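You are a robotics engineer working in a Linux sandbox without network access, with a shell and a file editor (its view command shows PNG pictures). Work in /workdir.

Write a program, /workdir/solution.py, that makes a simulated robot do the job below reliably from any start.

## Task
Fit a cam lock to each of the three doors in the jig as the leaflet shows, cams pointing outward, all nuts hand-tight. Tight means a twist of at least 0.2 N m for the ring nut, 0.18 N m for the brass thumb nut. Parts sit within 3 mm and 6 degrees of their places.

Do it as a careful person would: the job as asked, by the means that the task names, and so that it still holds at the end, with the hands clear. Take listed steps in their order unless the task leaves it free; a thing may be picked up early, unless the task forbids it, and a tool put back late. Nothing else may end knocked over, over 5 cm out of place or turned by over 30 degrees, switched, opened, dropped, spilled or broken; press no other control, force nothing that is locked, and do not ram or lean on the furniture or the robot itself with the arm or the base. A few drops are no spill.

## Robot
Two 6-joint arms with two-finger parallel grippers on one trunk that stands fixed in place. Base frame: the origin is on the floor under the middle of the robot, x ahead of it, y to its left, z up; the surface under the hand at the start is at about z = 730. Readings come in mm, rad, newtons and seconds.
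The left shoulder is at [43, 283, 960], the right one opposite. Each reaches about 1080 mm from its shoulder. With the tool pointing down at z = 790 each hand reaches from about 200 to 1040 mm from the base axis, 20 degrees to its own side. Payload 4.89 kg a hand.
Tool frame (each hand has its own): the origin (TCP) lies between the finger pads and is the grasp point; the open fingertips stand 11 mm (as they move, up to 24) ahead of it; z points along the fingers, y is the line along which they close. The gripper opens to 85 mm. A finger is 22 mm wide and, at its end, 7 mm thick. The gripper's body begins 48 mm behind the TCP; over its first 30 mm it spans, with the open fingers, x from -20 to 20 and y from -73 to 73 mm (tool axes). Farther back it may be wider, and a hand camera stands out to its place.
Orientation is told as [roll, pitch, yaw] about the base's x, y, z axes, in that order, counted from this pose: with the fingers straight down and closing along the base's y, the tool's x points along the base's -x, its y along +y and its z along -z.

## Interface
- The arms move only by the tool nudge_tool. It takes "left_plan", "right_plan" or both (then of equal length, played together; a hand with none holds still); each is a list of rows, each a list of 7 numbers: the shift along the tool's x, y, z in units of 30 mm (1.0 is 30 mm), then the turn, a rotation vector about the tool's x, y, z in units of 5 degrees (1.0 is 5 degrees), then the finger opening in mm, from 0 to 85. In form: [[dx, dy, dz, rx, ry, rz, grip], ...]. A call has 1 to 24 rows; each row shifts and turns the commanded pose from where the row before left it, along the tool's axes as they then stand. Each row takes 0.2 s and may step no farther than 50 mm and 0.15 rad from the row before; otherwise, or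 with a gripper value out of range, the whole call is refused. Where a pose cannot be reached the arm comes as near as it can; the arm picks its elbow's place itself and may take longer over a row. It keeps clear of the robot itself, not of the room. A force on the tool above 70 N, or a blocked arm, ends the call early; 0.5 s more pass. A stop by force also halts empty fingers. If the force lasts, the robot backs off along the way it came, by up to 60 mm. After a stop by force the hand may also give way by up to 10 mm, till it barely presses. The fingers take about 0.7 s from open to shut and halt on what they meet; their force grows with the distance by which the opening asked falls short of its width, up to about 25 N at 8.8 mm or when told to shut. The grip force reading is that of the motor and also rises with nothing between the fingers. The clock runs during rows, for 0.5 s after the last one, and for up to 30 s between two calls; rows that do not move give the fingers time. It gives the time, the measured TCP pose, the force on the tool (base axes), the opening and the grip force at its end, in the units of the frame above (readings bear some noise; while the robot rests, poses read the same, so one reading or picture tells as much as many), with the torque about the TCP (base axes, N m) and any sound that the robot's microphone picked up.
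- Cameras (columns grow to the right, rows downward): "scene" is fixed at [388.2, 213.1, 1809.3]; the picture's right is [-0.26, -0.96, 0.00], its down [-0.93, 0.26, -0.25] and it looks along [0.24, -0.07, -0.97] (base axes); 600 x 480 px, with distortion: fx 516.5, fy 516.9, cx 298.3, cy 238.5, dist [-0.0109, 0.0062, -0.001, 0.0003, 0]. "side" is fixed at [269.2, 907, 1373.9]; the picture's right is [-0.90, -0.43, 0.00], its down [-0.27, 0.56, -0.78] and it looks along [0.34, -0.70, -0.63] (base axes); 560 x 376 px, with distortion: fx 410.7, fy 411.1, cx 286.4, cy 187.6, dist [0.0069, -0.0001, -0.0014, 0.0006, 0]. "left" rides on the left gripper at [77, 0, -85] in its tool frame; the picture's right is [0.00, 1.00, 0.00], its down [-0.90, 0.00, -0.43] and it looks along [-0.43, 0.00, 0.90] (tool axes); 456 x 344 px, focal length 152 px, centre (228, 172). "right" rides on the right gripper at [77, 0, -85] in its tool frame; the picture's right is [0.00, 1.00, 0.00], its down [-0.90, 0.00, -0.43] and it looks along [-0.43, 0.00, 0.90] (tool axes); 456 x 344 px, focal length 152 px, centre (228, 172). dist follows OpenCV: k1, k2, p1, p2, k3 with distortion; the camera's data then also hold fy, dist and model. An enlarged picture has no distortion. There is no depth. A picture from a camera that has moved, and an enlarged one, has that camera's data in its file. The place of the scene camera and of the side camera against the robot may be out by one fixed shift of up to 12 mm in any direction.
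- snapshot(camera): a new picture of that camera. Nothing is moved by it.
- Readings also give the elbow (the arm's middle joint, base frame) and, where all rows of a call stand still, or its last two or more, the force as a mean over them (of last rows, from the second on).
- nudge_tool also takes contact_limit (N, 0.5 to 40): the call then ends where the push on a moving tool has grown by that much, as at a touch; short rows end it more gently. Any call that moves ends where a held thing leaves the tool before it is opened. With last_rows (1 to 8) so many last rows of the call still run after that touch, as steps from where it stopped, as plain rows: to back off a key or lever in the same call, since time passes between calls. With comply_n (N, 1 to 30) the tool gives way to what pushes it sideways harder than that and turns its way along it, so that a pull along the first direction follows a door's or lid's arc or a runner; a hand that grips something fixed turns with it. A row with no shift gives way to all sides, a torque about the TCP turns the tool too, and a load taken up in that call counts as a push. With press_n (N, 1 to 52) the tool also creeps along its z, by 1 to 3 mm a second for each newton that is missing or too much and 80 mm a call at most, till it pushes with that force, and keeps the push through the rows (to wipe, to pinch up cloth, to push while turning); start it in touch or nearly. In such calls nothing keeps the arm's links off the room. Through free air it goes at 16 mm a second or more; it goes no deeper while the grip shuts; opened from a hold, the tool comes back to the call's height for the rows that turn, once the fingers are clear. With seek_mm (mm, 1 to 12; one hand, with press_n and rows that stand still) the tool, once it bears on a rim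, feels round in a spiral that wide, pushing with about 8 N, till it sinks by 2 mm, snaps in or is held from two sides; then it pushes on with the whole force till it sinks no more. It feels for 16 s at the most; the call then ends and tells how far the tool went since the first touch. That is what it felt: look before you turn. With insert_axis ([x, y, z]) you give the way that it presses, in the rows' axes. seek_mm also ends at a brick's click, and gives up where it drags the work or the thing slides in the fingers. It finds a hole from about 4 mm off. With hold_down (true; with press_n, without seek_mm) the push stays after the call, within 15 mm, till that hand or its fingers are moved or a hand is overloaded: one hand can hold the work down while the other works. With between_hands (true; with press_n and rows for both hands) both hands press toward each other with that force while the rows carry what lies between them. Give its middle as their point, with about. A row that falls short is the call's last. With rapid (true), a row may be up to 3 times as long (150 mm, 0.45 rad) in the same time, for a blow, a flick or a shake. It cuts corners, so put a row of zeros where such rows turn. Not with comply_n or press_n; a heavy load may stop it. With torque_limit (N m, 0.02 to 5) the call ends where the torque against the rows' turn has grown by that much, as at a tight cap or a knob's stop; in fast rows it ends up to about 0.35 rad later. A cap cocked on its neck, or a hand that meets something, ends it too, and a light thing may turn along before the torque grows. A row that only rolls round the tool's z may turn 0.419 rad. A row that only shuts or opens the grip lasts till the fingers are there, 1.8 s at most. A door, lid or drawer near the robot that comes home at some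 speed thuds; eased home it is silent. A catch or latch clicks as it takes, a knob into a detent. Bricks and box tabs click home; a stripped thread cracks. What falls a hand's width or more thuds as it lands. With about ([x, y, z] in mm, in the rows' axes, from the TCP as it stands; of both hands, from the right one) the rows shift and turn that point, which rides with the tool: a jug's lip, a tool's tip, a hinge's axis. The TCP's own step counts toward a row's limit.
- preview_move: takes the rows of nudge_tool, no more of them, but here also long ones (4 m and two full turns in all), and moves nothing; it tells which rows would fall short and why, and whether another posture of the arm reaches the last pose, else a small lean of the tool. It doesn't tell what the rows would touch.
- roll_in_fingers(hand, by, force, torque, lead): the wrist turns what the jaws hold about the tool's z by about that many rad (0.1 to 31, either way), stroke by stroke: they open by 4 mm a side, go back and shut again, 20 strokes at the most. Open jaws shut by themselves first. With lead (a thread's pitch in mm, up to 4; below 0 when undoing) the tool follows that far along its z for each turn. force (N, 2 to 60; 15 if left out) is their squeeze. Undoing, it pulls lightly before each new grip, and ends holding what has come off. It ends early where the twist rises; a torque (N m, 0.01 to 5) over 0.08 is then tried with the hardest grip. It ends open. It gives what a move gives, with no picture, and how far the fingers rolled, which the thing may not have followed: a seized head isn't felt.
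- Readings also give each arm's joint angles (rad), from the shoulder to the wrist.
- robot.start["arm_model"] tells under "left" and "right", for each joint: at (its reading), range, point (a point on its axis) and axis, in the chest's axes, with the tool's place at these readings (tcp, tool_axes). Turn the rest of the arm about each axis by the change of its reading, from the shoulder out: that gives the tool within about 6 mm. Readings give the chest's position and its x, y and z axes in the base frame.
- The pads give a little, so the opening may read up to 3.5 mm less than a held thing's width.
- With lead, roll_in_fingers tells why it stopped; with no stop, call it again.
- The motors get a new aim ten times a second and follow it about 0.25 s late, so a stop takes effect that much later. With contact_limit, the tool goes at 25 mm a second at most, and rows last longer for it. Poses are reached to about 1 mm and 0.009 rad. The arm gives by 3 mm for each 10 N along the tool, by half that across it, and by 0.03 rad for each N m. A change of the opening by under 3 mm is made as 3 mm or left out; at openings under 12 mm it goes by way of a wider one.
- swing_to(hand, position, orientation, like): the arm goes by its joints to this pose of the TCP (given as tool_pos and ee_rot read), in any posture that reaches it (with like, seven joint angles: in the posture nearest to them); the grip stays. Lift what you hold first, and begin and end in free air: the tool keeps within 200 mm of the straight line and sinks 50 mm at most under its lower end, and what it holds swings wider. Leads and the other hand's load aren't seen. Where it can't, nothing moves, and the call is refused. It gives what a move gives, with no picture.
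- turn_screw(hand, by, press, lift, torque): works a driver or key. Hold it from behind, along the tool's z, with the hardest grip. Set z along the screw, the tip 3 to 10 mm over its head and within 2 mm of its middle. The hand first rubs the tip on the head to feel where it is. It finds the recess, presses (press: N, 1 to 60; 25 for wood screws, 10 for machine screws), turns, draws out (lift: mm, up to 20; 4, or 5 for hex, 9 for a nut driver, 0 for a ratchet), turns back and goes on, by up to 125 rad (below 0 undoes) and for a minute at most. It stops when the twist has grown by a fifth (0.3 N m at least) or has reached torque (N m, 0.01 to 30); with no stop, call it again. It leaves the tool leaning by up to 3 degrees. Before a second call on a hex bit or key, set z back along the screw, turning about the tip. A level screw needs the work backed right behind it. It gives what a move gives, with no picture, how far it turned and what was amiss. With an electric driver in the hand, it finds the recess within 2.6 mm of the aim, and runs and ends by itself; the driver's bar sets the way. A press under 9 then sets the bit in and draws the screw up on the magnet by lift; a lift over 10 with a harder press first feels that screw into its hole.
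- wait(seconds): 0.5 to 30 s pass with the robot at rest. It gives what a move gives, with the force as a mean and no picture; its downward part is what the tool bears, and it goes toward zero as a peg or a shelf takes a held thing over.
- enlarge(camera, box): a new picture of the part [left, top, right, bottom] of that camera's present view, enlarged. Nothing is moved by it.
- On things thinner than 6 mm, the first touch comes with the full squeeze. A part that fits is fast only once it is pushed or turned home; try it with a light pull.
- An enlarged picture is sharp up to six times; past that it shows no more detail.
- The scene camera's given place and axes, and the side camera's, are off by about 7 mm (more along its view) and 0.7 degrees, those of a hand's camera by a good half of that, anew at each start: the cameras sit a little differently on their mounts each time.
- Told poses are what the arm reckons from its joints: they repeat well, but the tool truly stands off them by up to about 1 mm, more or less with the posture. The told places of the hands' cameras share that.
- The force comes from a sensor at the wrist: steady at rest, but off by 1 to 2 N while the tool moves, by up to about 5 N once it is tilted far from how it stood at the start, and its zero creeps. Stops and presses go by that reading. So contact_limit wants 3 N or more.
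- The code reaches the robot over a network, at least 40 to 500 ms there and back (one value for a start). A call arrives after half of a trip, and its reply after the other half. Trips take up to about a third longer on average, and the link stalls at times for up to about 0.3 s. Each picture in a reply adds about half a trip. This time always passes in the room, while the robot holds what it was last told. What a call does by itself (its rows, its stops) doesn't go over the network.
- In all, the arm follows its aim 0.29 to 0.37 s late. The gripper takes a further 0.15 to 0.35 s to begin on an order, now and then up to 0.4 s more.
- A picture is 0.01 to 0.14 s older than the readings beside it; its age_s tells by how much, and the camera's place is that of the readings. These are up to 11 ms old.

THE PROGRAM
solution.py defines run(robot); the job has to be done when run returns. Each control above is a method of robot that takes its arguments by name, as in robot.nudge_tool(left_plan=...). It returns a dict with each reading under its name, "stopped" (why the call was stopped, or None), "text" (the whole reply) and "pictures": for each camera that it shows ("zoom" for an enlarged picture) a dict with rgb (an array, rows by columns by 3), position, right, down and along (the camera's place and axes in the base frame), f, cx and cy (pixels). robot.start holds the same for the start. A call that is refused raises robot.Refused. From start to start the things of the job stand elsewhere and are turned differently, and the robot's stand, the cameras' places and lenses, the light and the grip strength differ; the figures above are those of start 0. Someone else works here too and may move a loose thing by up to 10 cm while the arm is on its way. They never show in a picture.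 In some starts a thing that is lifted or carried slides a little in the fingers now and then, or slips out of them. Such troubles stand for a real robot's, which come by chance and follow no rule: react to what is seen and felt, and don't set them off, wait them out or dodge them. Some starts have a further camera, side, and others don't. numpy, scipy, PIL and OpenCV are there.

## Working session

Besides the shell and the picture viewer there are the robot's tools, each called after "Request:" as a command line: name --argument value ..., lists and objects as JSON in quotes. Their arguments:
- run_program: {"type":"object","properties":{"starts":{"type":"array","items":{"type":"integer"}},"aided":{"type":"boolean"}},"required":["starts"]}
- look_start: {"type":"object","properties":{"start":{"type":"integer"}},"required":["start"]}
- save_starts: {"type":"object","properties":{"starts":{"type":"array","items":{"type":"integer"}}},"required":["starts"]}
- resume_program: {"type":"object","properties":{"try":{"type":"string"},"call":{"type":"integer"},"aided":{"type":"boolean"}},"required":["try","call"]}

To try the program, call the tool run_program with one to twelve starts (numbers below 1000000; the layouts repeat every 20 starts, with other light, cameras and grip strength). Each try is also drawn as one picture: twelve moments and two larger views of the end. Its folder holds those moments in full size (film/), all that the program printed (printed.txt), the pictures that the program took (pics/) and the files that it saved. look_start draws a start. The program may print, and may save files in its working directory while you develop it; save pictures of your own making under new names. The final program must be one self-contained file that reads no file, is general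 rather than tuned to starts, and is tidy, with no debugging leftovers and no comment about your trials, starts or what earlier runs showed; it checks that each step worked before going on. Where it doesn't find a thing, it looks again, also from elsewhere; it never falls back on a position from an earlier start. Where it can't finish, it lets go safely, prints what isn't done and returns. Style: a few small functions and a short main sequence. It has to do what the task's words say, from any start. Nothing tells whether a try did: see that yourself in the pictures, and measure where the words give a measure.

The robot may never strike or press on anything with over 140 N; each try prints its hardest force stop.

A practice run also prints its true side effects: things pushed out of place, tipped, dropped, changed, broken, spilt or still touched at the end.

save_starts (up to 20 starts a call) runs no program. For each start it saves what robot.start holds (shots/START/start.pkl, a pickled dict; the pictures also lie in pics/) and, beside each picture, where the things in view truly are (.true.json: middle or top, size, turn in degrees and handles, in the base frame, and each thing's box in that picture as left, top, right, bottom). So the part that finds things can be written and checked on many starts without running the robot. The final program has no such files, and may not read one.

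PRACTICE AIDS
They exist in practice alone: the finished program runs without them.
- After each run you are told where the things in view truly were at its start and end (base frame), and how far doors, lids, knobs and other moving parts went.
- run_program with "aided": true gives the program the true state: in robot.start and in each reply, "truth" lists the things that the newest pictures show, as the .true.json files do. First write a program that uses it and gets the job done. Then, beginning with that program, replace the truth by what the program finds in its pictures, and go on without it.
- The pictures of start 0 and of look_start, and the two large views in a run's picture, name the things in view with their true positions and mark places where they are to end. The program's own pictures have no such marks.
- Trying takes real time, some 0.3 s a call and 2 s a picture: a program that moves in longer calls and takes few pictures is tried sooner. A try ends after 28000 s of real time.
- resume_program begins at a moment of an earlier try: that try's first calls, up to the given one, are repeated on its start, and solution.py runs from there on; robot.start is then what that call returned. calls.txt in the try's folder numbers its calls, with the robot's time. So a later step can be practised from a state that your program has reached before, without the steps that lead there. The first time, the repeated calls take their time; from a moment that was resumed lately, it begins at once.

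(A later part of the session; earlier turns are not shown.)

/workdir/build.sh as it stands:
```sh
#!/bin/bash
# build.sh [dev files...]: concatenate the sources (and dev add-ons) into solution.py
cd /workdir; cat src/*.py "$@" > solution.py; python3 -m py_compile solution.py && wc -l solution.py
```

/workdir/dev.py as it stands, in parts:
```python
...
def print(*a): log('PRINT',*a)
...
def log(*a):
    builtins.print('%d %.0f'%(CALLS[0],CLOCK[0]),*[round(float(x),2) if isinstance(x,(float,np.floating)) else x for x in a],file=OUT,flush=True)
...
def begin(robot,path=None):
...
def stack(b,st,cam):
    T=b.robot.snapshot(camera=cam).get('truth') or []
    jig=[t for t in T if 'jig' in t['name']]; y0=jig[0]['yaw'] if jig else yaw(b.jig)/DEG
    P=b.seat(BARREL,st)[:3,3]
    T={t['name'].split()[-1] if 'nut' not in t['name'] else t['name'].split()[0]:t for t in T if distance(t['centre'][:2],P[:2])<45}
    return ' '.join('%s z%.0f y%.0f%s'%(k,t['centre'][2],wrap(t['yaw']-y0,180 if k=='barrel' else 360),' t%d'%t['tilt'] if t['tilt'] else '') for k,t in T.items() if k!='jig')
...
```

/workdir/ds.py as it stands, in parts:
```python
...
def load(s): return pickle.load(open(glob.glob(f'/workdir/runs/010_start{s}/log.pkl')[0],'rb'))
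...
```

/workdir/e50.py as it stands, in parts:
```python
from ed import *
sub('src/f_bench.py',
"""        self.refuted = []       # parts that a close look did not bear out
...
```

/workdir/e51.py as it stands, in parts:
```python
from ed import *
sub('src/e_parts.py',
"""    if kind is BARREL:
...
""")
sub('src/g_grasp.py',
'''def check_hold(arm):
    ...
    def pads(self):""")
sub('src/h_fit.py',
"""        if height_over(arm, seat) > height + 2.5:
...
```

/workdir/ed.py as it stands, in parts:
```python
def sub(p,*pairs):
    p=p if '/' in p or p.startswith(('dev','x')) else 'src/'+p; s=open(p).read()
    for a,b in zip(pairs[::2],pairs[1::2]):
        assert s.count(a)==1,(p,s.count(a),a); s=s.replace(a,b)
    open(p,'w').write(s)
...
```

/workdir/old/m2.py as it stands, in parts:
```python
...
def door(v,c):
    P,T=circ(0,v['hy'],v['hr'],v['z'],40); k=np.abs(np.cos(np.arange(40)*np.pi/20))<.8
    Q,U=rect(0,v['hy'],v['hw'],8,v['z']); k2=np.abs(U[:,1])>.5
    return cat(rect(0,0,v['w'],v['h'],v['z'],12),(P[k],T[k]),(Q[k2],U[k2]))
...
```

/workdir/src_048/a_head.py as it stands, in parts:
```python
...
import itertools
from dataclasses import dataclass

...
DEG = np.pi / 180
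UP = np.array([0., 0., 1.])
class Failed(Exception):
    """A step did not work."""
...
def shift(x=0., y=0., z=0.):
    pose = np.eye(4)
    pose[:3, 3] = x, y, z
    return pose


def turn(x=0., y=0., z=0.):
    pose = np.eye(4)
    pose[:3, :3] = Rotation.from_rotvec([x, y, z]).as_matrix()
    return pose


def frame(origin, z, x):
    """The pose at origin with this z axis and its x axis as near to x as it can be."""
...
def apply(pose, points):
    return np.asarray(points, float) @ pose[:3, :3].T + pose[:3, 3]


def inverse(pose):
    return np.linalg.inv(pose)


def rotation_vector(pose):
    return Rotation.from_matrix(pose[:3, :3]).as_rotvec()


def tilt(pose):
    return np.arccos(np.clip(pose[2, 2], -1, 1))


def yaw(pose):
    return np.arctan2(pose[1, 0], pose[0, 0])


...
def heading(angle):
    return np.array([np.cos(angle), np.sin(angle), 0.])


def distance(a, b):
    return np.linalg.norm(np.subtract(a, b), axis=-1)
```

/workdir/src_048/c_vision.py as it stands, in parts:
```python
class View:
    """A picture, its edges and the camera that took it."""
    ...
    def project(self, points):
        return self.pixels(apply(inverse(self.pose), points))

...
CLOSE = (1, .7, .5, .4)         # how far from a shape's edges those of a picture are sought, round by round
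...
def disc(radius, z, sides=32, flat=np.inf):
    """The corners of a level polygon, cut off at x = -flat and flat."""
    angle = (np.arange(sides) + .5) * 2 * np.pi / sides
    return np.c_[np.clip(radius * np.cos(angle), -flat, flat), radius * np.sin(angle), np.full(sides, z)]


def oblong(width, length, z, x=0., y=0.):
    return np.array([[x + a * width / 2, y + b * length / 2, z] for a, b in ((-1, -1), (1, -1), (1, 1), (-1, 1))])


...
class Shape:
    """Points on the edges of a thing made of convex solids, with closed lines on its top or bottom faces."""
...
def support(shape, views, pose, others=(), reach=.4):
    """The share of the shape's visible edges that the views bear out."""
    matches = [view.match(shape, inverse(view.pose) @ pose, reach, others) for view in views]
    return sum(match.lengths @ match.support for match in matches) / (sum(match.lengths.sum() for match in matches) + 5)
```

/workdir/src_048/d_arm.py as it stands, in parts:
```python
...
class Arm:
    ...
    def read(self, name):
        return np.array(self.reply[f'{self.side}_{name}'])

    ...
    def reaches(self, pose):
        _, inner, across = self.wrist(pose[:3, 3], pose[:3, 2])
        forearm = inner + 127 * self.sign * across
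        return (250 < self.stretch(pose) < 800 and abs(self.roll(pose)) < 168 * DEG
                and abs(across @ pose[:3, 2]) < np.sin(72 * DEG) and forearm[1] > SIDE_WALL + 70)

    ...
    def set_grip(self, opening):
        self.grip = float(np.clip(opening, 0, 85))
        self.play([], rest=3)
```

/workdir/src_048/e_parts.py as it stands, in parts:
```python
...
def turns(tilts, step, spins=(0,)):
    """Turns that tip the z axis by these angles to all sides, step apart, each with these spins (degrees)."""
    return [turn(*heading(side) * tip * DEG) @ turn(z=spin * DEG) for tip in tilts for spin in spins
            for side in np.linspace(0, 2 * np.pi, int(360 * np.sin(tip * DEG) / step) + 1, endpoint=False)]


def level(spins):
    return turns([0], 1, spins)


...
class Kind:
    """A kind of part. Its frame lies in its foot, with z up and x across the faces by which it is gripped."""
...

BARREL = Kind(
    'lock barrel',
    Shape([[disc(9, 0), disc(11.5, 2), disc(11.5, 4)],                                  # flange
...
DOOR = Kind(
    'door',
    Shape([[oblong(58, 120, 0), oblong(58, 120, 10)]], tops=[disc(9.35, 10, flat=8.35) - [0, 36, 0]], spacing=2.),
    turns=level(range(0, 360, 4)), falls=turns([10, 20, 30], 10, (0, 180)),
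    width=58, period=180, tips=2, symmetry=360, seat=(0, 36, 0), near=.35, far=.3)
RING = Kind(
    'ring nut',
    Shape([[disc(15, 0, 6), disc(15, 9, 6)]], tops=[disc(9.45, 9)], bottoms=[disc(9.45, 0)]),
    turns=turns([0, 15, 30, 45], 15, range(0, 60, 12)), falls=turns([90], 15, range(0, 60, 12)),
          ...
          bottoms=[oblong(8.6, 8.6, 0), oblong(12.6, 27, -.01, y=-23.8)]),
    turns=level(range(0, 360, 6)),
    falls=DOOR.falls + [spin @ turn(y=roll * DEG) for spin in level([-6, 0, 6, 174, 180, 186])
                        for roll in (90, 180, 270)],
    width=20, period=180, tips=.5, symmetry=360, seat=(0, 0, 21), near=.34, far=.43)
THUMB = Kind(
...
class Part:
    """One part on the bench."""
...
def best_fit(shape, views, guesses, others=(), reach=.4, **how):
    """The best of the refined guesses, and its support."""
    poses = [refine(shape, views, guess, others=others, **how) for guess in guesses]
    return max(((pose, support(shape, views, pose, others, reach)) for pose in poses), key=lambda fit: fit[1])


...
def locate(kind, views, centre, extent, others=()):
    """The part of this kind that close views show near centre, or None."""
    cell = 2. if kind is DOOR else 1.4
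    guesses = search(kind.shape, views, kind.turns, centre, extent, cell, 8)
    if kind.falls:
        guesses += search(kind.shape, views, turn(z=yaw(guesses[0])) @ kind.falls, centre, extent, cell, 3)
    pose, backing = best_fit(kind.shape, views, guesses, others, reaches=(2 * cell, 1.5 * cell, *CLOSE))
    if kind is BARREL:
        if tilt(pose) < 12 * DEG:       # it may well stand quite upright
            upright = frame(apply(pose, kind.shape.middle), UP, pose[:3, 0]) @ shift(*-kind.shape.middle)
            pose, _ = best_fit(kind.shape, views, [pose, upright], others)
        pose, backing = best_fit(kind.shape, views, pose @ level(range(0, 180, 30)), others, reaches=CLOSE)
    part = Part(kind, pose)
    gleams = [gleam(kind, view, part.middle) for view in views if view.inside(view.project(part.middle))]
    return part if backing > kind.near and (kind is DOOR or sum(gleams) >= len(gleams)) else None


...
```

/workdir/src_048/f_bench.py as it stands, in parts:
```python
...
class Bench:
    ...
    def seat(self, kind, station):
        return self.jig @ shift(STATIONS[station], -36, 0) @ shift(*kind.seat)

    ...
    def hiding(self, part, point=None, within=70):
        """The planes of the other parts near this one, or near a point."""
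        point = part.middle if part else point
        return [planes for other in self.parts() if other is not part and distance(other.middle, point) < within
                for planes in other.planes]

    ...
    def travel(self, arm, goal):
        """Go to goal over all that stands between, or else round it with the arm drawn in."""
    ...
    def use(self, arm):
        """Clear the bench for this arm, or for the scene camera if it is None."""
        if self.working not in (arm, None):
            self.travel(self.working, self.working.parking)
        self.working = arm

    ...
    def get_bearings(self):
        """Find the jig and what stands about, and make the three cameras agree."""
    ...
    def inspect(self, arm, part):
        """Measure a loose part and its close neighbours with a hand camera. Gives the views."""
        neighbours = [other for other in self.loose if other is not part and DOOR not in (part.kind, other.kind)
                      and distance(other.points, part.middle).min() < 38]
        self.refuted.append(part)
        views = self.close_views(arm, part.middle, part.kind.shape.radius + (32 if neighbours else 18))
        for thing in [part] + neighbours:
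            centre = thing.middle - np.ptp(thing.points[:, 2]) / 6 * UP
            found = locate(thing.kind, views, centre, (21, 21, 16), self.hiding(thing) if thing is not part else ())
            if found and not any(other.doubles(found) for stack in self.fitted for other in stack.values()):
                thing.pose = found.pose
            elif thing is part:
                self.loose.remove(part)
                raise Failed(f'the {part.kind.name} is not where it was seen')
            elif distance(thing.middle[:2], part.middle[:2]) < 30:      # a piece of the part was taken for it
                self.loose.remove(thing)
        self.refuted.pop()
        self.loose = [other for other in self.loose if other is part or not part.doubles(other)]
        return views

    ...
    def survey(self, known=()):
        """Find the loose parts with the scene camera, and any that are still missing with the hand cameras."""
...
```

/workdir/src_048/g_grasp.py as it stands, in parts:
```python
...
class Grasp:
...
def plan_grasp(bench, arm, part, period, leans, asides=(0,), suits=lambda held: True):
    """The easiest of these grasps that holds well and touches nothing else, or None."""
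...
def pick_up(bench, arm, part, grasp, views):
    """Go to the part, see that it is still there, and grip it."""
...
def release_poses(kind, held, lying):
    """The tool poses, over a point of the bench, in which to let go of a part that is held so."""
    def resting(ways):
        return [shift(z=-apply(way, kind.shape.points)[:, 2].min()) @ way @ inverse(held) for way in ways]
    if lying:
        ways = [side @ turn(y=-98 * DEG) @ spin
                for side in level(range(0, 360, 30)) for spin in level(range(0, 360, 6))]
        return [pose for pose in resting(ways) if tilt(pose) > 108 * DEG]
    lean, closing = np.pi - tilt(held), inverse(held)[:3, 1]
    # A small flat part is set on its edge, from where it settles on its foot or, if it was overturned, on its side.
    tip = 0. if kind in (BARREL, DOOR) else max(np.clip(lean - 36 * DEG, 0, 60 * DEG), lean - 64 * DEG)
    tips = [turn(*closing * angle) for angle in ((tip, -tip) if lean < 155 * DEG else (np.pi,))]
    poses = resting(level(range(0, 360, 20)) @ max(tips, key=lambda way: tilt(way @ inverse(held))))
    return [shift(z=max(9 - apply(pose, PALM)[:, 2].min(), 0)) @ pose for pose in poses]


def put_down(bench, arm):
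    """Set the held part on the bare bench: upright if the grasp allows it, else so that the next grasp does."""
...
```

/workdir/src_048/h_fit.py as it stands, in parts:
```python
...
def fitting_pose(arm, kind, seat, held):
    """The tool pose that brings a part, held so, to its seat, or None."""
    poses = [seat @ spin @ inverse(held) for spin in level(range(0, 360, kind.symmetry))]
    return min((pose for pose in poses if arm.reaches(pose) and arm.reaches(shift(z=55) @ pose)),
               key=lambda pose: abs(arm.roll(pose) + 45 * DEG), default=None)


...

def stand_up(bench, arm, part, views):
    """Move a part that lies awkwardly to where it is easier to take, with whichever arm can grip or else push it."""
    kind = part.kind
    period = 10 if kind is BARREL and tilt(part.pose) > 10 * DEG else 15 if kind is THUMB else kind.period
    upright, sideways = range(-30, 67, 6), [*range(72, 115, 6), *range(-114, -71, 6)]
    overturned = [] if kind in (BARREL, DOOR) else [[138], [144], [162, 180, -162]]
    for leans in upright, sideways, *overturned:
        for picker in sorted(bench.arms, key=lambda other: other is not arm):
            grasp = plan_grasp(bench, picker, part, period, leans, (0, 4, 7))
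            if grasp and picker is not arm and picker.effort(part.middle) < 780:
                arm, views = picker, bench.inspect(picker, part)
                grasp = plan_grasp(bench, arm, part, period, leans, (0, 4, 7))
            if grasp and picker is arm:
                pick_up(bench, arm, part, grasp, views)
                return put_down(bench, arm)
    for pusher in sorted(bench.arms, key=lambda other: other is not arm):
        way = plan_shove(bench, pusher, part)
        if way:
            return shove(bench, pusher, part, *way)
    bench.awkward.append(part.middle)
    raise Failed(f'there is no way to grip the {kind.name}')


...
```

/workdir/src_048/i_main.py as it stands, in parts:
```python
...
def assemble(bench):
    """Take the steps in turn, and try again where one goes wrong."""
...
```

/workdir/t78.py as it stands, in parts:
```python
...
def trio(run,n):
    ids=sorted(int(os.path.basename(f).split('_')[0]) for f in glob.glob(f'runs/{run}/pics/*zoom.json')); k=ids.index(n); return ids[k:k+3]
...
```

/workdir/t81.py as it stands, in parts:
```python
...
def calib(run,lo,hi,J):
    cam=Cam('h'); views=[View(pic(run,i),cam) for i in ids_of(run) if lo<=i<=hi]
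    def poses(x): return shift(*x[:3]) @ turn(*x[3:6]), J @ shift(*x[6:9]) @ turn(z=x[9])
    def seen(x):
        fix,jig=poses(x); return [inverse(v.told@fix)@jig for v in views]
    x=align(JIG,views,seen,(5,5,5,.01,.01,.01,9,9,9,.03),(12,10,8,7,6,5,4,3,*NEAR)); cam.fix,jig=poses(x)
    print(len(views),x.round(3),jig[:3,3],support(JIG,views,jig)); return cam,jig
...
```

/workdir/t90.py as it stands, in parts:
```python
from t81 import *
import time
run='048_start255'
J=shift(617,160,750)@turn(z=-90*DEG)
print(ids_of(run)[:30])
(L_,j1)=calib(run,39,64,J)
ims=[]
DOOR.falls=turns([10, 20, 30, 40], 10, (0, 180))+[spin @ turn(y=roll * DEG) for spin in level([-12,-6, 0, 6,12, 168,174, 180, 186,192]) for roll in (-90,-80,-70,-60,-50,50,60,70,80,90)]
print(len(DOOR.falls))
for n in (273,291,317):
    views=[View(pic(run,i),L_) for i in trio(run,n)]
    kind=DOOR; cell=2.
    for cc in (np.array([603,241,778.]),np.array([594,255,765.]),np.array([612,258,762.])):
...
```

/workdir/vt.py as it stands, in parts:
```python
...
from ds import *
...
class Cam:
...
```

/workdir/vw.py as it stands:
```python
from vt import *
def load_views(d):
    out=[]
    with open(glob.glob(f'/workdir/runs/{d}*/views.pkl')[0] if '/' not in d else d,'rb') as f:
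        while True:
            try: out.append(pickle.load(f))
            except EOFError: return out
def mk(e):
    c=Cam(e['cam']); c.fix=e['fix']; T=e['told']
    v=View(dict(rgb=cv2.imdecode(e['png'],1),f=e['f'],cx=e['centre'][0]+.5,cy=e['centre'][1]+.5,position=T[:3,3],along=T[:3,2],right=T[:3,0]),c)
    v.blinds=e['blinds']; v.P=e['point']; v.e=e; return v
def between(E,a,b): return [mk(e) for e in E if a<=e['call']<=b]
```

```bash
cd /workdir && cat > t91.py <<'E'
from t81 import *
run='048_start255'
J=shift(617,160,750)@turn(z=-90*DEG)
(L_,j1)=calib(run,39,64,J)
views=[View(pic(run,i),L_) for i in trio(run,252)]
p=locate(DOOR,views,np.array([628,490,751.]),(21,21,16)); print(p.middle,tilt(p.pose)/DEG,support(DOOR.shape,views,p.pose))
ims=[]
for v in views:
    for z in (11,):
        g=np.stack(np.meshgrid(np.arange(-35,35,1/7),np.arange(70,30,-1/7),z),-1)[:,:,0]
        u=v.project(apply(p.pose,g)).astype(np.float32); im=cv2.remap(v.rgb,u[...,0],u[...,1],cv2.INTER_CUBIC)
        for x in range(-30,31,10): cv2.line(im,((x+35)*7,0),((x+35)*7,25),(0,255,0))
        for y in range(40,70,10): cv2.line(im,(0,(70-y)*7),(25,(70-y)*7),(0,255,0))
        ims.append(im)
cv2.imwrite('tmp/m.png',np.vstack([np.hstack(ims),np.hstack([cv2.resize(v.rgb,(490,370)) for v in views])])[...,::-1])
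E
OMP_NUM_THREADS=1 python t91.py
```

```text
11 [-0.08  5.47 -8.9   0.01 -0.    0.    0.16 -0.31 -0.14  0.  ] [616.69 159.84 749.86] 0.6890674876202477
[628.11 490.15 750.72] 0.2442406998871469 0.7046521528608374
```

View /workdir/tmp/m.png

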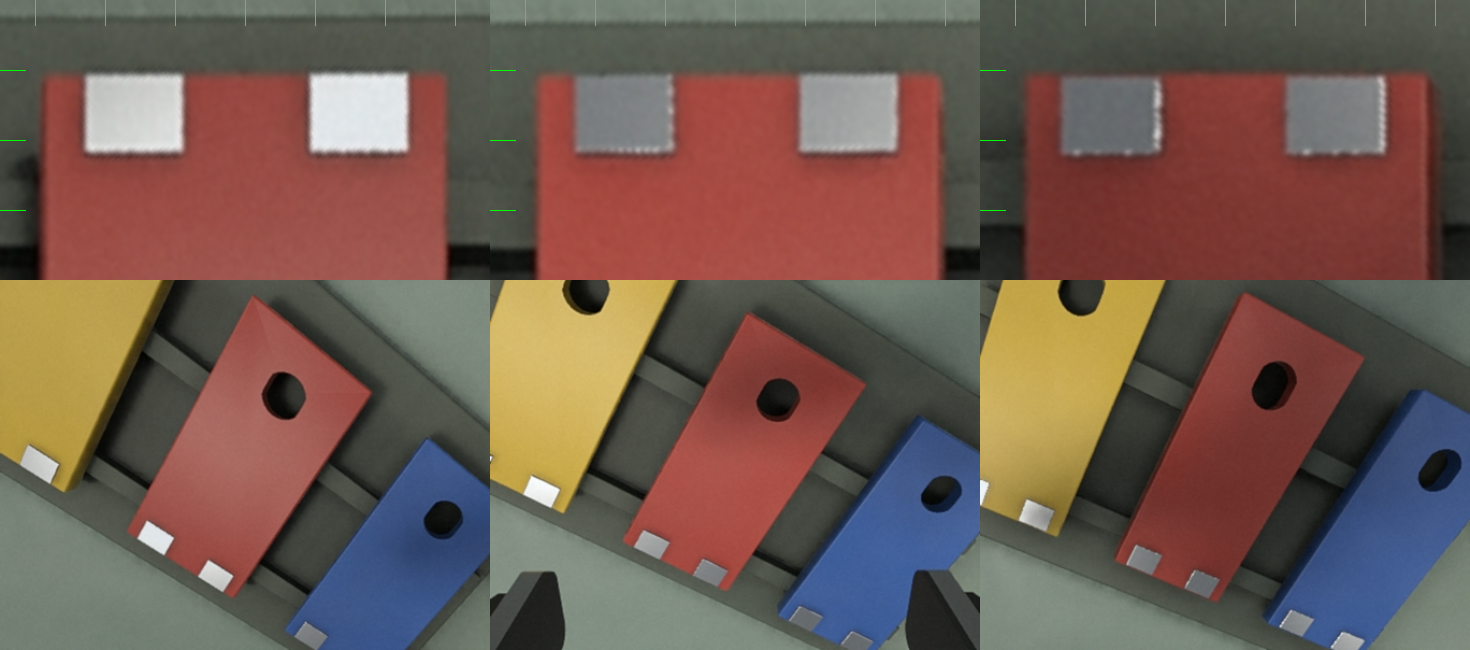

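```bash
cd /workdir && sed -n 1,40p src/a_head.py && cat > e1.py <<'E'
from ed import *
sub('src/a_head.py','from dataclasses import dataclass','from dataclasses import dataclass, replace')
sub('src/e_parts.py',
'''BARREL = Kind(
''','''def rolled(spins, rolls):
    return [spin @ turn(y=roll * DEG) for spin in level(spins) for roll in rolls]


BARREL = Kind(
''',
'''    turns=level(range(0, 360, 4)), falls=turns([10, 20, 30], 10, (0, 180)),
    width=58, period=180, tips=2, symmetry=360, seat=(0, 36, 0), near=.35, far=.3)
''','''    turns=level(range(0, 360, 4)),
    falls=turns([10, 20, 30, 40], 10, (0, 180)) + rolled(range(0, 360, 6), (-85, -73, -61, -49, 49, 61, 73, 85)),
    width=58, period=180, tips=2, symmetry=360, seat=(0, 36, 0), near=.35, far=.3)
DOOR_ON_EDGE = replace(DOOR, shape=Shape([[oblong(10, 120, 0), oblong(10, 120, 58)]], spacing=2.), width=10, tips=46)
''',
'''    turns=level(range(0, 360, 6)),
    falls=DOOR.falls + [spin @ turn(y=roll * DEG) for spin in level([-6, 0, 6, 174, 180, 186])
                        for roll in (90, 180, 270)],
''','''    turns=level(range(0, 360, 6)),
    falls=turns([10, 20, 30], 10, (0, 180)) + rolled([-6, 0, 6, 174, 180, 186], (90, 180, 270)),
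''',
'''    return part if backing > kind.near and (kind is DOOR or sum(gleams) >= len(gleams)) else None
''','''    metallic = kind is DOOR or sum(gleams) >= len(gleams)       # a colour cast may hide it
    return part if backing > kind.near * (1 if metallic else 1.6) else None
''')
sub('src/g_grasp.py',
'''        return [pose for pose in resting(ways) if tilt(pose) > 108 * DEG]
''','''        return [pose for pose in resting(ways) if tilt(pose) > 108 * DEG]
    if kind is DOOR_ON_EDGE:
        return resting(rolled(range(0, 360, 20), [-48]))
''')
sub('src/h_fit.py',
'''def stand_up(bench, arm, part, views):
''','''def lay_flat(bench, door):
    """Take a door that leans steeply by its faces, and lay it on the bench. Tells whether an arm could."""
    edges = [frame(5 * UP - 29 * side, side, UP) for side in (heading(0), heading(np.pi))]
    edge = min(edges, key=lambda edge: tilt(door.pose @ edge))
    door.kind, door.pose = DOOR_ON_EDGE, door.pose @ edge
    for arm in sorted(bench.arms, key=lambda arm: arm is not bench.working):
        grasp = plan_grasp(bench, arm, door, 180, (0, -10, 10, -20, 20), (0, 12, 24))
        if grasp:
            bench.use(arm)
            pick_up(bench, arm, door, grasp, [])
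            put_down(bench, arm)
            break
    door.kind, door.pose = DOOR, door.pose @ inverse(edge)
    return grasp is not None


def stand_up(bench, arm, part, views):
''',
'''    kind = part.kind
    period = 10''','''    kind = part.kind
    if kind is DOOR and lay_flat(bench, part):
        return
    period = 10''')
E
python e1.py && cat > x13.py <<'E'
def run(robot):
    try:
        b=begin(robot); survey=b.survey
        def first(known=()):
            for s in range(3): b.fitted[s][BARREL]=Part(BARREL,b.seat(BARREL,s))
            b.survey=survey; survey()
        b.survey=first; b.get_bearings()
        u=undone; globals()['undone']=lambda bench,stations=range(3):[s for s in u(bench,stations) if s[0] in (BARREL,DOOR)][:1] if not any(DOOR in st for st in bench.fitted) else []
        assemble(b); b.use(None)
    except Exception: log(traceback.format_exc())
E
./build.sh dev.py x13.py; grep -n "" runs/048_start255/calls.txt | sed -n 228,236p | cut -c1-200
```

```text
"""Fit a cam lock to each of the three doors in the jig, in the order of the leaflet.

The steps are: lock barrels into the jig, each door onto the station of its colour, ring nuts, cams, thumb nuts.
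Things are found by laying the edges of their shapes on those in the pictures: first from afar with the scene
camera, then closely with a hand camera. The main sequence is at the end of the file.

Lengths are in mm and poses are 4 x 4 matrices in the base frame.
"""
import collections
import contextlib
import copy
import functools
import itertools
from dataclasses import dataclass

import cv2
import numpy as np
from scipy import ndimage
from scipy.spatial import ConvexHull
from scipy.spatial.transform import Rotation

DEG = np.pi / 180
UP = np.array([0., 0., 1.])


class Failed(Exception):
    """A step did not work."""


# ---------------------------------------------------------------- geometry

def shift(x=0., y=0., z=0.):
    pose = np.eye(4)
    pose[:3, 3] = x, y, z
    return pose


def turn(x=0., y=0., z=0.):
    pose = np.eye(4)
    pose[:3, :3] = Rotation.from_rotvec([x, y, z]).as_matrix()
1794 solution.py
228:228 405.8 s nudge_tool
229:229 406.0 s enlarge
230:230 407.6 s nudge_tool
231:231 409.6 s nudge_tool
232:232 411.0 s nudge_tool
233:233 412.8 s nudge_tool
234:234 413.0 s enlarge
235:235 414.8 s nudge_tool
236:236 415.0 s enlarge
```

Request:
resume_program --try "048_start255" --call 233 --aided true

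```text
start 255: the program ran to its end; ended at 413 s after 0 calls; force stops 0; side effects: none; picture: runs/050_start255/film.png
truly, at the start (base frame, mm): door jig middle [617.0, 160.0, 742.0], turned -90.0 degrees; lock barrel middle [664.0, -20.0, 739.0], turned -174.0 degrees; red pigeonhole door middle [629.0, 490.0, 752.0], turned -100.0 degrees; lock cam middle [647.0, -80.0, 749.0], turned -93.0 degrees; lock barrel middle [704.0, -145.0, 760.0], turned -93.0 degrees; yellow pigeonhole door middle [614.0, 404.0, 752.0], turned -100.0 degrees; lock cam middle [643.0, -142.0, 749.0], turned -93.0 degrees; lock barrel middle [703.0, -222.0, 760.0], turned -57.0 degrees; blue pigeonhole door middle [643.0, 577.0, 752.0], turned -100.0 degrees; lock cam middle [640.0, -204.0, 749.0], turned -93.0 degrees; ring nut middle [578.0, -76.0, 742.0], turned -93.0 degrees; brass thumb nut middle [523.0, -73.0, 744.0], turned -93.0 degrees; ring nut middle [568.0, -178.0, 742.0], turned -117.0 degrees; brass thumb nut middle [508.0, 3.0, 736.0], turned 37.0 degrees; ring nut middle [484.0, -121.0, 740.0], turned 147.0 degrees; brass thumb nut middle [583.0, -222.0, 744.0], turned 175.0 degrees
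truly, at the end (base frame, mm): door jig middle [617.0, 160.0, 742.0], turned -90.0 degrees; lock barrel middle [582.0, 60.0, 768.0], turned -89.0 degrees; red pigeonhole door middle [603.0, 241.0, 778.0], turned -100.0 degrees; lock cam middle [647.0, -80.0, 749.0], turned -93.0 degrees; lock barrel middle [581.0, 161.0, 768.0], turned -89.0 degrees; yellow pigeonhole door middle [614.0, 404.0, 752.0], turned -100.0 degrees; lock cam middle [643.0, -142.0, 749.0], turned -93.0 degrees; lock barrel middle [581.0, 261.0, 768.0], turned -90.0 degrees; blue pigeonhole door middle [643.0, 577.0, 752.0], turned -100.0 degrees; lock cam middle [640.0, -204.0, 749.0], turned -93.0 degrees; ring nut middle [578.0, -76.0, 742.0], turned -93.0 degrees; brass thumb nut middle [523.0, -73.0, 744.0], turned -93.0 degrees; ring nut middle [568.0, -178.0, 742.0], turned -117.0 degrees; brass thumb nut middle [508.0, 3.0, 736.0], turned 37.0 degrees; ring nut middle [484.0, -121.0, 740.0], turned 147.0 degrees; brass thumb nut middle [583.0, -223.0, 744.0], turned 175.0 degrees
```

```bash
cd /workdir; cat runs/050_start255/out.txt | tail -20; cat x8.py | head -20
```

```text
0 0 Traceback (most recent call last):
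  File "solution.py", line 1787, in run
    b=begin(robot); survey=b.survey
  File "solution.py", line 1733, in begin
    G['start']={k:v for k,v in robot.start.items() if k!='truth'}; b=G['bench']=Bench(robot)
                                                                                ~~~~~^^^^^^^
  File "solution.py", line 797, in __init__
    self.robot, self.scene = robot, Camera(robot, 'scene')
                                    ~~~~~~^^^^^^^^^^^^^^^^
  File "solution.py", line 109, in __init__
    picture = robot.start['pictures'][name]
              ~~~~~~~~~~~~~~~~~~~~~~~^^^^^^
KeyError: 'scene'

def run(robot):
    try:
        b=begin(robot); b.get_bearings(); rng=np.random.default_rng(int(b.jig[0,3]*10))
        arm=fetch(b,CAM,1); rail=arm.part.pose.copy(); others=[p.middle for p in b.loose if p.kind is CAM]
        for k in range(4):
            for _ in range(2000):
                spin=rng.choice([0,0,180])+rng.uniform(-25,25)
                at=rail@shift(rng.choice([-1,1])*rng.uniform(15,21),rng.uniform(-22,8),2)@turn(z=spin*DEG); goal=at@inverse(arm.held)
                low=Part(CAM,shift(z=-9)@at)
                if arm.reaches(goal) and b.relief().clearance(low.points)>-1.5 and b.relief(2).clearance(arm.body(goal,34,20))>.5: break
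            else: log('no place'); break
            log('===== drop',k,apply(inverse(rail),at[:3,3]),spin)
            b.travel(arm,shift(z=20)@goal); arm.move(goal,step=3,contact_limit=4); let_go(arm,34)
            for attempt in range(6):
                try:
                    b.survey(); b.awkward=others*3; arm=fetch(b,CAM,1); b.travel(arm,shift(z=40)@arm.tool); check_hold(arm)
                    print('fetched at attempt',attempt+1); break
                except Failed as t: print(t); make_safe(b)
            else: return
        put_down(b,arm); b.use(None)
```

```bash
cd /workdir && cat > x13.py <<'E'
RNG=[None]; DROPS=collections.Counter(); _mount=mount
def mount(b,arm,st):
    if arm.part.kind is not DOOR or DROPS[st]>=3: return _mount(b,arm,st)
    rng=RNG[0]=RNG[0] or np.random.default_rng(int(b.jig[0,3]*10)); DROPS[st]+=1
    base=fitting_pose(arm,DOOR,b.seat(DOOR,st),arm.held); off=np.array([rng.uniform(-45,45),rng.uniform(-55,55),rng.uniform(48,85)])
    goal=shift(*b.jig[:3,:3]@off)@base@turn(z=rng.uniform(-15,15)*DEG)
    if not arm.reaches(goal): goal=shift(z=off[2])@base
    b.travel(arm,goal); hue=arm.part.hue; arm.set_grip(85); arm.part=None; b.robot.wait(seconds=1)
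    T=b.robot.snapshot(camera=arm.side).get('truth') or []
    log('DROPPED',st,off.round(),[(t['name'][:4],t['centre'],t['yaw'],t['tilt']) for t in T if ('pigeon' in t['name'] or 'barrel' in t['name']) and t['tilt']>1 or 'pigeon' in t['name'] and distance(t['centre'],goal[:3,3])<120])
    raise Failed('dropped on purpose')
_undone=undone
def undone(b,stations=range(3)): return [s for s in _undone(b,stations) if s[0] in (BARREL,DOOR)]
def run(robot):
    try:
        if 'arm_model' in robot.start:
            b=begin(robot); b.get_bearings()
        else:
            now=robot.start; robot.start=pickle.load(open('/workdir/shots/255/start.pkl','rb')); b=begin(robot); survey=b.survey
            for a in b.arms: a.reply=now
            def first(known=()):
                for s in range(3): b.fitted[s][BARREL]=Part(BARREL,b.seat(BARREL,s))
                b.survey=survey; survey()
            b.survey=first; b.get_bearings()
        assemble(b); b.use(None)
    except Exception: log(traceback.format_exc())
E
./build.sh dev.py x13.py
```

```text
1810 solution.py
```

Request:
resume_program --try "048_start255" --call 233 --aided true

```text
start 255: the program ran to its end; ended at 413 s after 0 calls; force stops 0; side effects: none; picture: runs/051_start255/film.png
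truly, at the start (base frame, mm): door jig middle [617.0, 160.0, 742.0], turned -90.0 degrees; lock barrel middle [664.0, -20.0, 739.0], turned -174.0 degrees; red pigeonhole door middle [629.0, 490.0, 752.0], turned -100.0 degrees; lock cam middle [647.0, -80.0, 749.0], turned -93.0 degrees; lock barrel middle [704.0, -145.0, 760.0], turned -93.0 degrees; yellow pigeonhole door middle [614.0, 404.0, 752.0], turned -100.0 degrees; lock cam middle [643.0, -142.0, 749.0], turned -93.0 degrees; lock barrel middle [703.0, -222.0, 760.0], turned -57.0 degrees; blue pigeonhole door middle [643.0, 577.0, 752.0], turned -100.0 degrees; lock cam middle [640.0, -204.0, 749.0], turned -93.0 degrees; ring nut middle [578.0, -76.0, 742.0], turned -93.0 degrees; brass thumb nut middle [523.0, -73.0, 744.0], turned -93.0 degrees; ring nut middle [568.0, -178.0, 742.0], turned -117.0 degrees; brass thumb nut middle [508.0, 3.0, 736.0], turned 37.0 degrees; ring nut middle [484.0, -121.0, 740.0], turned 147.0 degrees; brass thumb nut middle [583.0, -222.0, 744.0], turned 175.0 degrees
truly, at the end (base frame, mm): door jig middle [617.0, 160.0, 742.0], turned -90.0 degrees; lock barrel middle [582.0, 60.0, 768.0], turned -89.0 degrees; red pigeonhole door middle [603.0, 241.0, 778.0], turned -100.0 degrees; lock cam middle [647.0, -80.0, 749.0], turned -93.0 degrees; lock barrel middle [581.0, 161.0, 768.0], turned -89.0 degrees; yellow pigeonhole door middle [614.0, 404.0, 752.0], turned -100.0 degrees; lock cam middle [643.0, -142.0, 749.0], turned -93.0 degrees; lock barrel middle [581.0, 261.0, 768.0], turned -90.0 degrees; blue pigeonhole door middle [643.0, 577.0, 752.0], turned -100.0 degrees; lock cam middle [640.0, -204.0, 749.0], turned -93.0 degrees; ring nut middle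 [578.0, -76.0, 742.0], turned -93.0 degrees; brass thumb nut middle [523.0, -73.0, 744.0], turned -93.0 degrees; ring nut middle [568.0, -178.0, 742.0], turned -117.0 degrees; brass thumb nut middle [508.0, 3.0, 736.0], turned 37.0 degrees; ring nut middle [484.0, -121.0, 740.0], turned 147.0 degrees; brass thumb nut middle [583.0, -223.0, 744.0], turned 175.0 degrees
```

```bash
cd /workdir; cat runs/051_start255/out.txt | tail -20
```

```text
0 0 Traceback (most recent call last):
  File "solution.py", line 1801, in run
    b=begin(robot); b.get_bearings()
  File "solution.py", line 1733, in begin
    G['start']={k:v for k,v in robot.start.items() if k!='truth'}; b=G['bench']=Bench(robot)
                                                                                ~~~~~^^^^^^^
  File "solution.py", line 797, in __init__
    self.robot, self.scene = robot, Camera(robot, 'scene')
                                    ~~~~~~^^^^^^^^^^^^^^^^
  File "solution.py", line 109, in __init__
    picture = robot.start['pictures'][name]
              ~~~~~~~~~~~~~~~~~~~~~~~^^^^^^
KeyError: 'scene'
```

```bash
cd /workdir && sed -i "s/if 'arm_model' in robot.start:/if 'scene' in robot.start['pictures']:/" x13.py && ./build.sh dev.py x13.py
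```

```text
1810 solution.py
```

Request:
resume_program --try "048_start255" --call 233 --aided true

```text
start 255: the program ran to its end; ended at 903 s after 356 calls; force stops 0; side effects: none; picture: runs/052_start255/film.png
truly, at the start (base frame, mm): door jig middle [617.0, 160.0, 742.0], turned -90.0 degrees; lock barrel middle [664.0, -20.0, 739.0], turned -174.0 degrees; red pigeonhole door middle [629.0, 490.0, 752.0], turned -100.0 degrees; lock cam middle [647.0, -80.0, 749.0], turned -93.0 degrees; lock barrel middle [704.0, -145.0, 760.0], turned -93.0 degrees; yellow pigeonhole door middle [614.0, 404.0, 752.0], turned -100.0 degrees; lock cam middle [643.0, -142.0, 749.0], turned -93.0 degrees; lock barrel middle [703.0, -222.0, 760.0], turned -57.0 degrees; blue pigeonhole door middle [643.0, 577.0, 752.0], turned -100.0 degrees; lock cam middle [640.0, -204.0, 749.0], turned -93.0 degrees; ring nut middle [578.0, -76.0, 742.0], turned -93.0 degrees; brass thumb nut middle [523.0, -73.0, 744.0], turned -93.0 degrees; ring nut middle [568.0, -178.0, 742.0], turned -117.0 degrees; brass thumb nut middle [508.0, 3.0, 736.0], turned 37.0 degrees; ring nut middle [484.0, -121.0, 740.0], turned 147.0 degrees; brass thumb nut middle [583.0, -222.0, 744.0], turned 175.0 degrees
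truly, at the end (base frame, mm): door jig middle [617.0, 160.0, 742.0], turned -90.0 degrees; lock barrel middle [582.0, 60.0, 768.0], turned -89.0 degrees; red pigeonhole door middle [603.0, 241.0, 778.0], turned -100.0 degrees; lock cam middle [647.0, -80.0, 749.0], turned -93.0 degrees; lock barrel middle [581.0, 161.0, 768.0], turned -89.0 degrees; yellow pigeonhole door middle [614.0, 404.0, 752.0], turned -100.0 degrees; lock cam middle [643.0, -142.0, 749.0], turned -93.0 degrees; lock barrel middle [581.0, 261.0, 768.0], turned -90.0 degrees; blue pigeonhole door middle [643.0, 577.0, 752.0], turned -100.0 degrees; lock cam middle [640.0, -204.0, 749.0], turned -93.0 degrees; ring nut middle [578.0, -76.0, 742.0], turned -93.0 degrees; brass thumb nut middle [523.0, -73.0, 744.0], turned -93.0 degrees; ring nut middle [568.0, -178.0, 742.0], turned -117.0 degrees; brass thumb nut middle [508.0, 3.0, 736.0], turned 37.0 degrees; ring nut middle [484.0, -121.0, 740.0], turned 147.0 degrees; brass thumb nut middle [583.0, -223.0, 744.0], turned 175.0 degrees
```

```bash
cd /workdir; cat runs/052_start255/out.txt | head -30 | cut -c1-220; python3 -c "
print(open('runs/052_start255/out.txt').read()[-600:])"
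```

```text
63 512 survey 12 missing [] bad ['door [604.9 253.6 750.6] t2.2 y-100.2 | true d[ -1.9 -12.6  27.4] y-100.0 t62']
64 512 STATE bearings
64 512 ===== door 0 None
70 532 locate door NONE [0.3]
70 532 PRINT Trying again: the door is not where it was seen.
78 541 locate door NONE [0.33]
90 546 survey 12 missing [] bad ['door [604.8 253.6 750.6] t2.1 y-100.2 | true d[ -1.8 -12.6  27.4] y-100.0 t62']
90 546 ===== door 0 None
96 565 locate door NONE [0.32]
96 565 PRINT Trying again: the door is not where it was seen.
104 575 locate door NONE [0.34]
116 580 survey 12 missing [] bad ['door [604.8 253.6 750.6] t2.1 y-100.2 | true d[ -1.8 -12.6  27.4] y-100.0 t62']
116 580 ===== door 0 None
122 599 locate door NONE [0.29]
122 599 PRINT Trying again: the door is not where it was seen.
130 609 locate door NONE [0.33]
142 614 survey 12 missing [] bad ['door [604.9 253.6 750.6] t2.1 y-100.2 | true d[ -1.9 -12.6  27.4] y-100.0 t62']
142 614 ===== door 0 None
148 633 locate door NONE [0.32]
148 633 PRINT Trying again: the door is not where it was seen.
156 643 locate door NONE [0.33]
168 648 survey 12 missing [] bad ['door [604.9 253.6 750.6] t2.1 y-100.1 | true d[ -1.9 -12.6  27.4] y-100.0 t62']
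168 648 ===== door 0 None
174 666 locate door NONE [0.31]
174 666 PRINT Trying again: the door is not where it was seen.
182 676 locate door NONE [0.33]
194 681 survey 12 missing [] bad ['door [604.9 253.6 750.6] t2.1 y-100.1 | true d[ -1.9 -12.6  27.4] y-100.0 t62']
194 681 ===== door 0 None
200 700 locate door NONE [0.31]
200 700 PRINT Trying again: the door is not where it was seen.
   log('=====',kind.name,st,begun and 'begun'); _fit(b,kind,st,begun); log('DONE',kind.name,st,stack(b,st,b.working.side)); save_state(b,'done')
                                                 ~~~~^^^^^^^^^^^^^^^^^
  File "solution.py", line 1631, in fit
    mount(bench, fetch(bench, kind, station), station)
                 ~~~~~^^^^^^^^^^^^^^^^^^^^^^
  File "solution.py", line 1402, in fetch
    views = bench.inspect(arm, part)
  File "solution.py", line 1034, in inspect
    raise Failed(f'the {part.kind.name} is not where it was seen')
<run_path>.Failed: the door is not where it was seen
```

```bash
cd /workdir && cat > e2.py <<'E'
from ed import *
sub('src/f_bench.py',
'''            found = locate(thing.kind, views, centre, (21, 21, 16), self.hiding(thing) if thing is not part else ())
''','''            extent = (25, 25, 34) if thing.kind is DOOR else (21, 21, 16)
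            found = locate(thing.kind, views, centre, extent, self.hiding(thing) if thing is not part else ())
''')
E
python e2.py; cat > t92.py <<'E'
from vw import *
import time
np.set_printoptions(precision=2,suppress=True,linewidth=200)
E=load_views('052_start255')
for a in (65,91,117):
    views=[mk(e) for e in E if a<=e['call']<=a+5 and e['by']=='close_views']
    t=time.time(); p=locate(DOOR,views,views[0].P-2*UP,(25,25,34)); print(len(views),p and (p.middle,tilt(p.pose)/DEG,yaw(p.pose)/DEG,support(DOOR.shape,views,p.pose)),round(time.time()-t,1))
E
OMP_NUM_THREADS=1 python t92.py
```

```text
3 (array([591.85, 243.85, 777.35]), np.float64(62.56078969699323), np.float64(-100.36990299108744), np.float64(0.4760740352460168)) 1.8
3 (array([592.2 , 243.82, 777.19]), np.float64(62.96684413586605), np.float64(-100.19675980854974), np.float64(0.4637870129061629)) 1.6
3 (array([592.2 , 243.84, 776.78]), np.float64(63.04939552140252), np.float64(-100.21967499382183), np.float64(0.45484375725639986)) 1.7
```

```bash
cd /workdir && cat > e3.py <<'E'
from ed import *
sub('src/e_parts.py',
'''    Shape([[oblong(58, 120, 0), oblong(58, 120, 10)]], tops=[disc(9.35, 10, flat=8.35) - [0, 36, 0]], spacing=2.),
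''','''    Shape([[oblong(58, 120, 0), oblong(58, 120, 10)]], spacing=2.,                      # with its hole and two hinges
          tops=[disc(9.35, 10, flat=8.35) - [0, 36, 0], oblong(14, 11.6, 11, -16, 53.8), oblong(14, 11.6, 11, 16, 53.8)]),
''')
E
python e3.py; OMP_NUM_THREADS=1 python t92.py; OMP_NUM_THREADS=1 python t90.py | grep -v '^   '; ls -d runs/0*/views.pkl | xargs ls -la | awk '{print $5,$9}' | tail -30
```

```text
3 (array([603.13, 241.31, 777.6 ]), np.float64(62.54664235477358), np.float64(-100.3746405307707), np.float64(0.5737776846215404)) 1.9
3 (array([603.17, 241.34, 777.42]), np.float64(62.95296826146814), np.float64(-100.27983643463865), np.float64(0.5637173141899186)) 1.7
3 (array([603.17, 241.36, 777.02]), np.float64(63.029851092223126), np.float64(-100.26727782507277), np.float64(0.5605941646005776)) 1.7
[4, 5, 8, 11, 13, 16, 18, 21, 23, 26, 28, 31, 33, 39, 42, 44, 47, 49, 52, 54, 57, 59, 62, 64, 67, 68, 69, 70, 71, 72]
11 [-0.08  5.47 -8.9   0.01 -0.    0.    0.16 -0.31 -0.14  0.  ] [616.69 159.84 749.86] 0.6890674876202477
224
273 (array([602.94, 241.27, 777.56]), np.float64(62.96900430654388), np.float64(-100.62240881228102), np.float64(0.5744715463738799)) 0.8
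273 (array([602.93, 241.27, 777.56]), np.float64(62.97093752846942), np.float64(-100.63081978783957), np.float64(0.5743638372209869)) 0.8
273 (array([603.09, 241.65, 777.14]), np.float64(63.88665020188299), np.float64(-100.17137244560966), np.float64(0.4811438629818341)) 0.8
291 (array([603.21, 241.38, 777.8 ]), np.float64(63.12296055036507), np.float64(-100.37856449276612), np.float64(0.5491811770203375)) 0.8
291 (array([603.22, 241.37, 777.8 ]), np.float64(63.12297710119924), np.float64(-100.37779061935102), np.float64(0.5489674592218539)) 0.8
291 (array([603.2 , 241.41, 777.65]), np.float64(63.09825992686078), np.float64(-100.75954042769986), np.float64(0.5469397697516223)) 0.7
317 (array([603.12, 241.26, 777.55]), np.float64(62.86727078309245), np.float64(-100.6287149185961), np.float64(0.5725997121171265)) 0.7
317 (array([603.12, 241.26, 777.55]), np.float64(62.866810115411404), np.float64(-100.62409012112177), np.float64(0.5726155974208003)) 0.8
317 (array([591.98, 243.32, 777.51]), np.float64(62.850752700662426), np.float64(-100.43407776494647), np.float64(0.4304203986822034)) 0.7
48530866 runs/031_start156/views.pkl
68429999 runs/031_start157/views.pkl
72652039 runs/031_start158/views.pkl
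66328941 runs/031_start159/views.pkl
69802413 runs/031_start162/views.pkl
71684748 runs/031_start164/views.pkl
43996582 runs/031_start165/views.pkl
39246968 runs/031_start167/views.pkl
75827887 runs/031_start168/views.pkl
10764010 runs/032_start168/views.pkl
11482179 runs/032_start169/views.pkl
12016641 runs/032_start171/views.pkl
89623278 runs/036_start140/views.pkl
11590839 runs/036_start158/views.pkl
244518156 runs/036_start206/views.pkl
36425029 runs/036_start213/views.pkl
162058249 runs/037_start140/views.pkl
11590316 runs/037_start158/views.pkl
842728 runs/040_start224/views.pkl
796126 runs/040_start231/views.pkl
773484 runs/040_start232/views.pkl
831528 runs/040_start234/views.pkl
36086401 runs/041_start230/views.pkl
75167061 runs/043_start230/views.pkl
47276821 runs/044_start230/views.pkl
25505854 runs/046_start230/views.pkl
27706764 runs/047_start230/views.pkl
0 runs/050_start255/views.pkl
0 runs/051_start255/views.pkl
60026724 runs/052_start255/views.pkl
```

```bash
cd /workdir && cat > t93.py <<'E'
from vw import *
import time,dataclasses
np.set_printoptions(precision=2,suppress=True,linewidth=200)
OLD=Shape([[oblong(58, 120, 0), oblong(58, 120, 10)]], tops=[disc(9.35, 10, flat=8.35) - [0, 36, 0]], spacing=2.)
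for run in ('031_start156','031_start157','031_start159','031_start162','031_start165','031_start167','036_start213'):
    E=load_views(run); C=[e for e in E if e['by']=='close_views']; G=[]
    for e in C:
        if G and np.allclose(G[-1][0]['point'],e['point']) and e['call']-G[-1][-1]['call']<4: G[-1].append(e)
        else: G.append([e])
    for g in G:
        if len(g)!=3 or g[1]['f']>330: continue
        views=[mk(e) for e in g]; p=locate(DOOR,views,views[0].P-2*UP,(25,25,34))
        if not p: print(run,g[0]['call'],'none',g[1]['f']); continue
        q,b=best_fit(OLD,views,[p.pose],reaches=CLOSE); d=inverse(q)@p.pose
        print(run,g[0]['call'],p.middle,'t%.1f'%(tilt(p.pose)/DEG),'old %.2f new %.2f'%(b,support(DOOR.shape,views,p.pose)),d[:3,3],rotation_vector(d)/DEG,flush=True)
    del E,C,G
E
(OMP_NUM_THREADS=1 python t93.py > tmp/t93.txt 2>&1 &) ; ./build.sh dev.py x13.py
```

```text
1812 solution.py
```

Request:
resume_program --try "048_start255" --call 233 --aided true

```text
start 255: the program ran to its end; ended at 971 s after 373 calls; force stops 0; side effects: none; picture: runs/053_start255/film.png
truly, at the start (base frame, mm): door jig middle [617.0, 160.0, 742.0], turned -90.0 degrees; lock barrel middle [664.0, -20.0, 739.0], turned -174.0 degrees; red pigeonhole door middle [629.0, 490.0, 752.0], turned -100.0 degrees; lock cam middle [647.0, -80.0, 749.0], turned -93.0 degrees; lock barrel middle [704.0, -145.0, 760.0], turned -93.0 degrees; yellow pigeonhole door middle [614.0, 404.0, 752.0], turned -100.0 degrees; lock cam middle [643.0, -142.0, 749.0], turned -93.0 degrees; lock barrel middle [703.0, -222.0, 760.0], turned -57.0 degrees; blue pigeonhole door middle [643.0, 577.0, 752.0], turned -100.0 degrees; lock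 cam middle [640.0, -204.0, 749.0], turned -93.0 degrees; ring nut middle [578.0, -76.0, 742.0], turned -93.0 degrees; brass thumb nut middle [523.0, -73.0, 744.0], turned -93.0 degrees; ring nut middle [568.0, -178.0, 742.0], turned -117.0 degrees; brass thumb nut middle [508.0, 3.0, 736.0], turned 37.0 degrees; ring nut middle [484.0, -121.0, 740.0], turned 147.0 degrees; brass thumb nut middle [583.0, -222.0, 744.0], turned 175.0 degrees
truly, at the end (base frame, mm): door jig middle [617.0, 160.0, 742.0], turned -90.0 degrees; lock barrel middle [582.0, 60.0, 768.0], turned -89.0 degrees; red pigeonhole door middle [486.0, 270.0, 736.0], turned -160.0 degrees; lock cam middle [647.0, -80.0, 749.0], turned -93.0 degrees; lock barrel middle [581.0, 161.0, 768.0], turned -89.0 degrees; yellow pigeonhole door middle [614.0, 404.0, 752.0], turned -100.0 degrees; lock cam middle [643.0, -142.0, 749.0], turned -93.0 degrees; lock barrel middle [581.0, 261.0, 768.0], turned -90.0 degrees; blue pigeonhole door middle [643.0, 577.0, 752.0], turned -100.0 degrees; lock cam middle [640.0, -204.0, 749.0], turned -93.0 degrees; ring nut middle [578.0, -76.0, 742.0], turned -93.0 degrees; brass thumb nut middle [523.0, -73.0, 744.0], turned -93.0 degrees; ring nut middle [568.0, -178.0, 742.0], turned -117.0 degrees; brass thumb nut middle [508.0, 3.0, 736.0], turned 37.0 degrees; ring nut middle [484.0, -121.0, 740.0], turned 147.0 degrees; brass thumb nut middle [583.0, -223.0, 744.0], turned 175.0 degrees
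```

```bash
cd /workdir; cat runs/053_start255/out.txt | head -50 | cut -c1-220; cat tmp/t93.txt | cut -c1-150 | awk 'NR%2==0' | head -40
```

```text
63 512 survey 12 missing [] bad ['door [604.9 253.7 750.7] t1.7 y-99.9 | true d[ -1.9 -12.7  27.3] y-100.0 t62']
64 512 STATE bearings
64 512 ===== door 0 None
70 531 locate door [603.3 241.2 777.4] t62.7 y-100.3 | true d[-0.3 -0.2  0.6] y-100.0 t62 [0.58]
70 531 plan left None
70 531 plan left open 22 lean 0 slant 27 roll 21 tip [ 0.  0. 46.]
77 546 picked [606.9 260.1 813.1] F[1.8 0.4 1.5] T[ 0.    0.3  -0.14] w10.1/26
79 553   > nudge_tool {'contact_limit': 4} ['stopped in row 11 (left hand): CONTACT']
81 556 put down door [480.8 267.6 751.9] t48.3 y-160.2 | true d[  5.2   2.4 -15.9] y-160.0 t0
87 565 locate door [486.1 269.6 734.5] t0.4 y-160.2 | true d[-0.1  0.4  1.5] y-160.0 t0 [0.68]
87 565 plan left None
87 565 plan left None
87 565 plan right None
87 565 plan left None
87 565 plan right None
87 565 plan left None
87 565 plan right None
87 565 shove plan left None
87 565 shove plan right None
87 565 PRINT Trying again: there is no way to grip the door.
95 578 locate door NONE [0.19]
107 583 survey 12 missing [] bad []
107 583 ===== door 0 None
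113 601 locate door [486.1 269.7 734.8] t0.5 y-160.3 | true d[-0.1  0.3  1.2] y-160.0 t0 [0.67]
113 601 plan left None
113 601 plan left None
113 601 plan right None
113 601 plan left None
113 601 plan right None
113 601 plan left None
113 601 plan right None
113 601 shove plan left None
113 601 shove plan right None
113 601 PRINT Trying again: there is no way to grip the door.
121 614 locate door NONE [0.19]
133 619 survey 12 missing [] bad []
133 619 ===== door 0 None
139 638 locate door [486.  269.6 734.6] t0.2 y-160.3 | true d[-0.   0.4  1.4] y-160.0 t0 [0.64]
139 638 plan left None
139 638 plan left None
139 638 plan right None
139 638 plan left None
139 638 plan right None
139 638 plan left None
139 638 plan right None
139 638 shove plan left None
139 638 shove plan right None
139 638 PRINT Trying again: there is no way to grip the door.
147 651 locate door NONE [0.14]
159 656 survey 12 missing [] bad []
```

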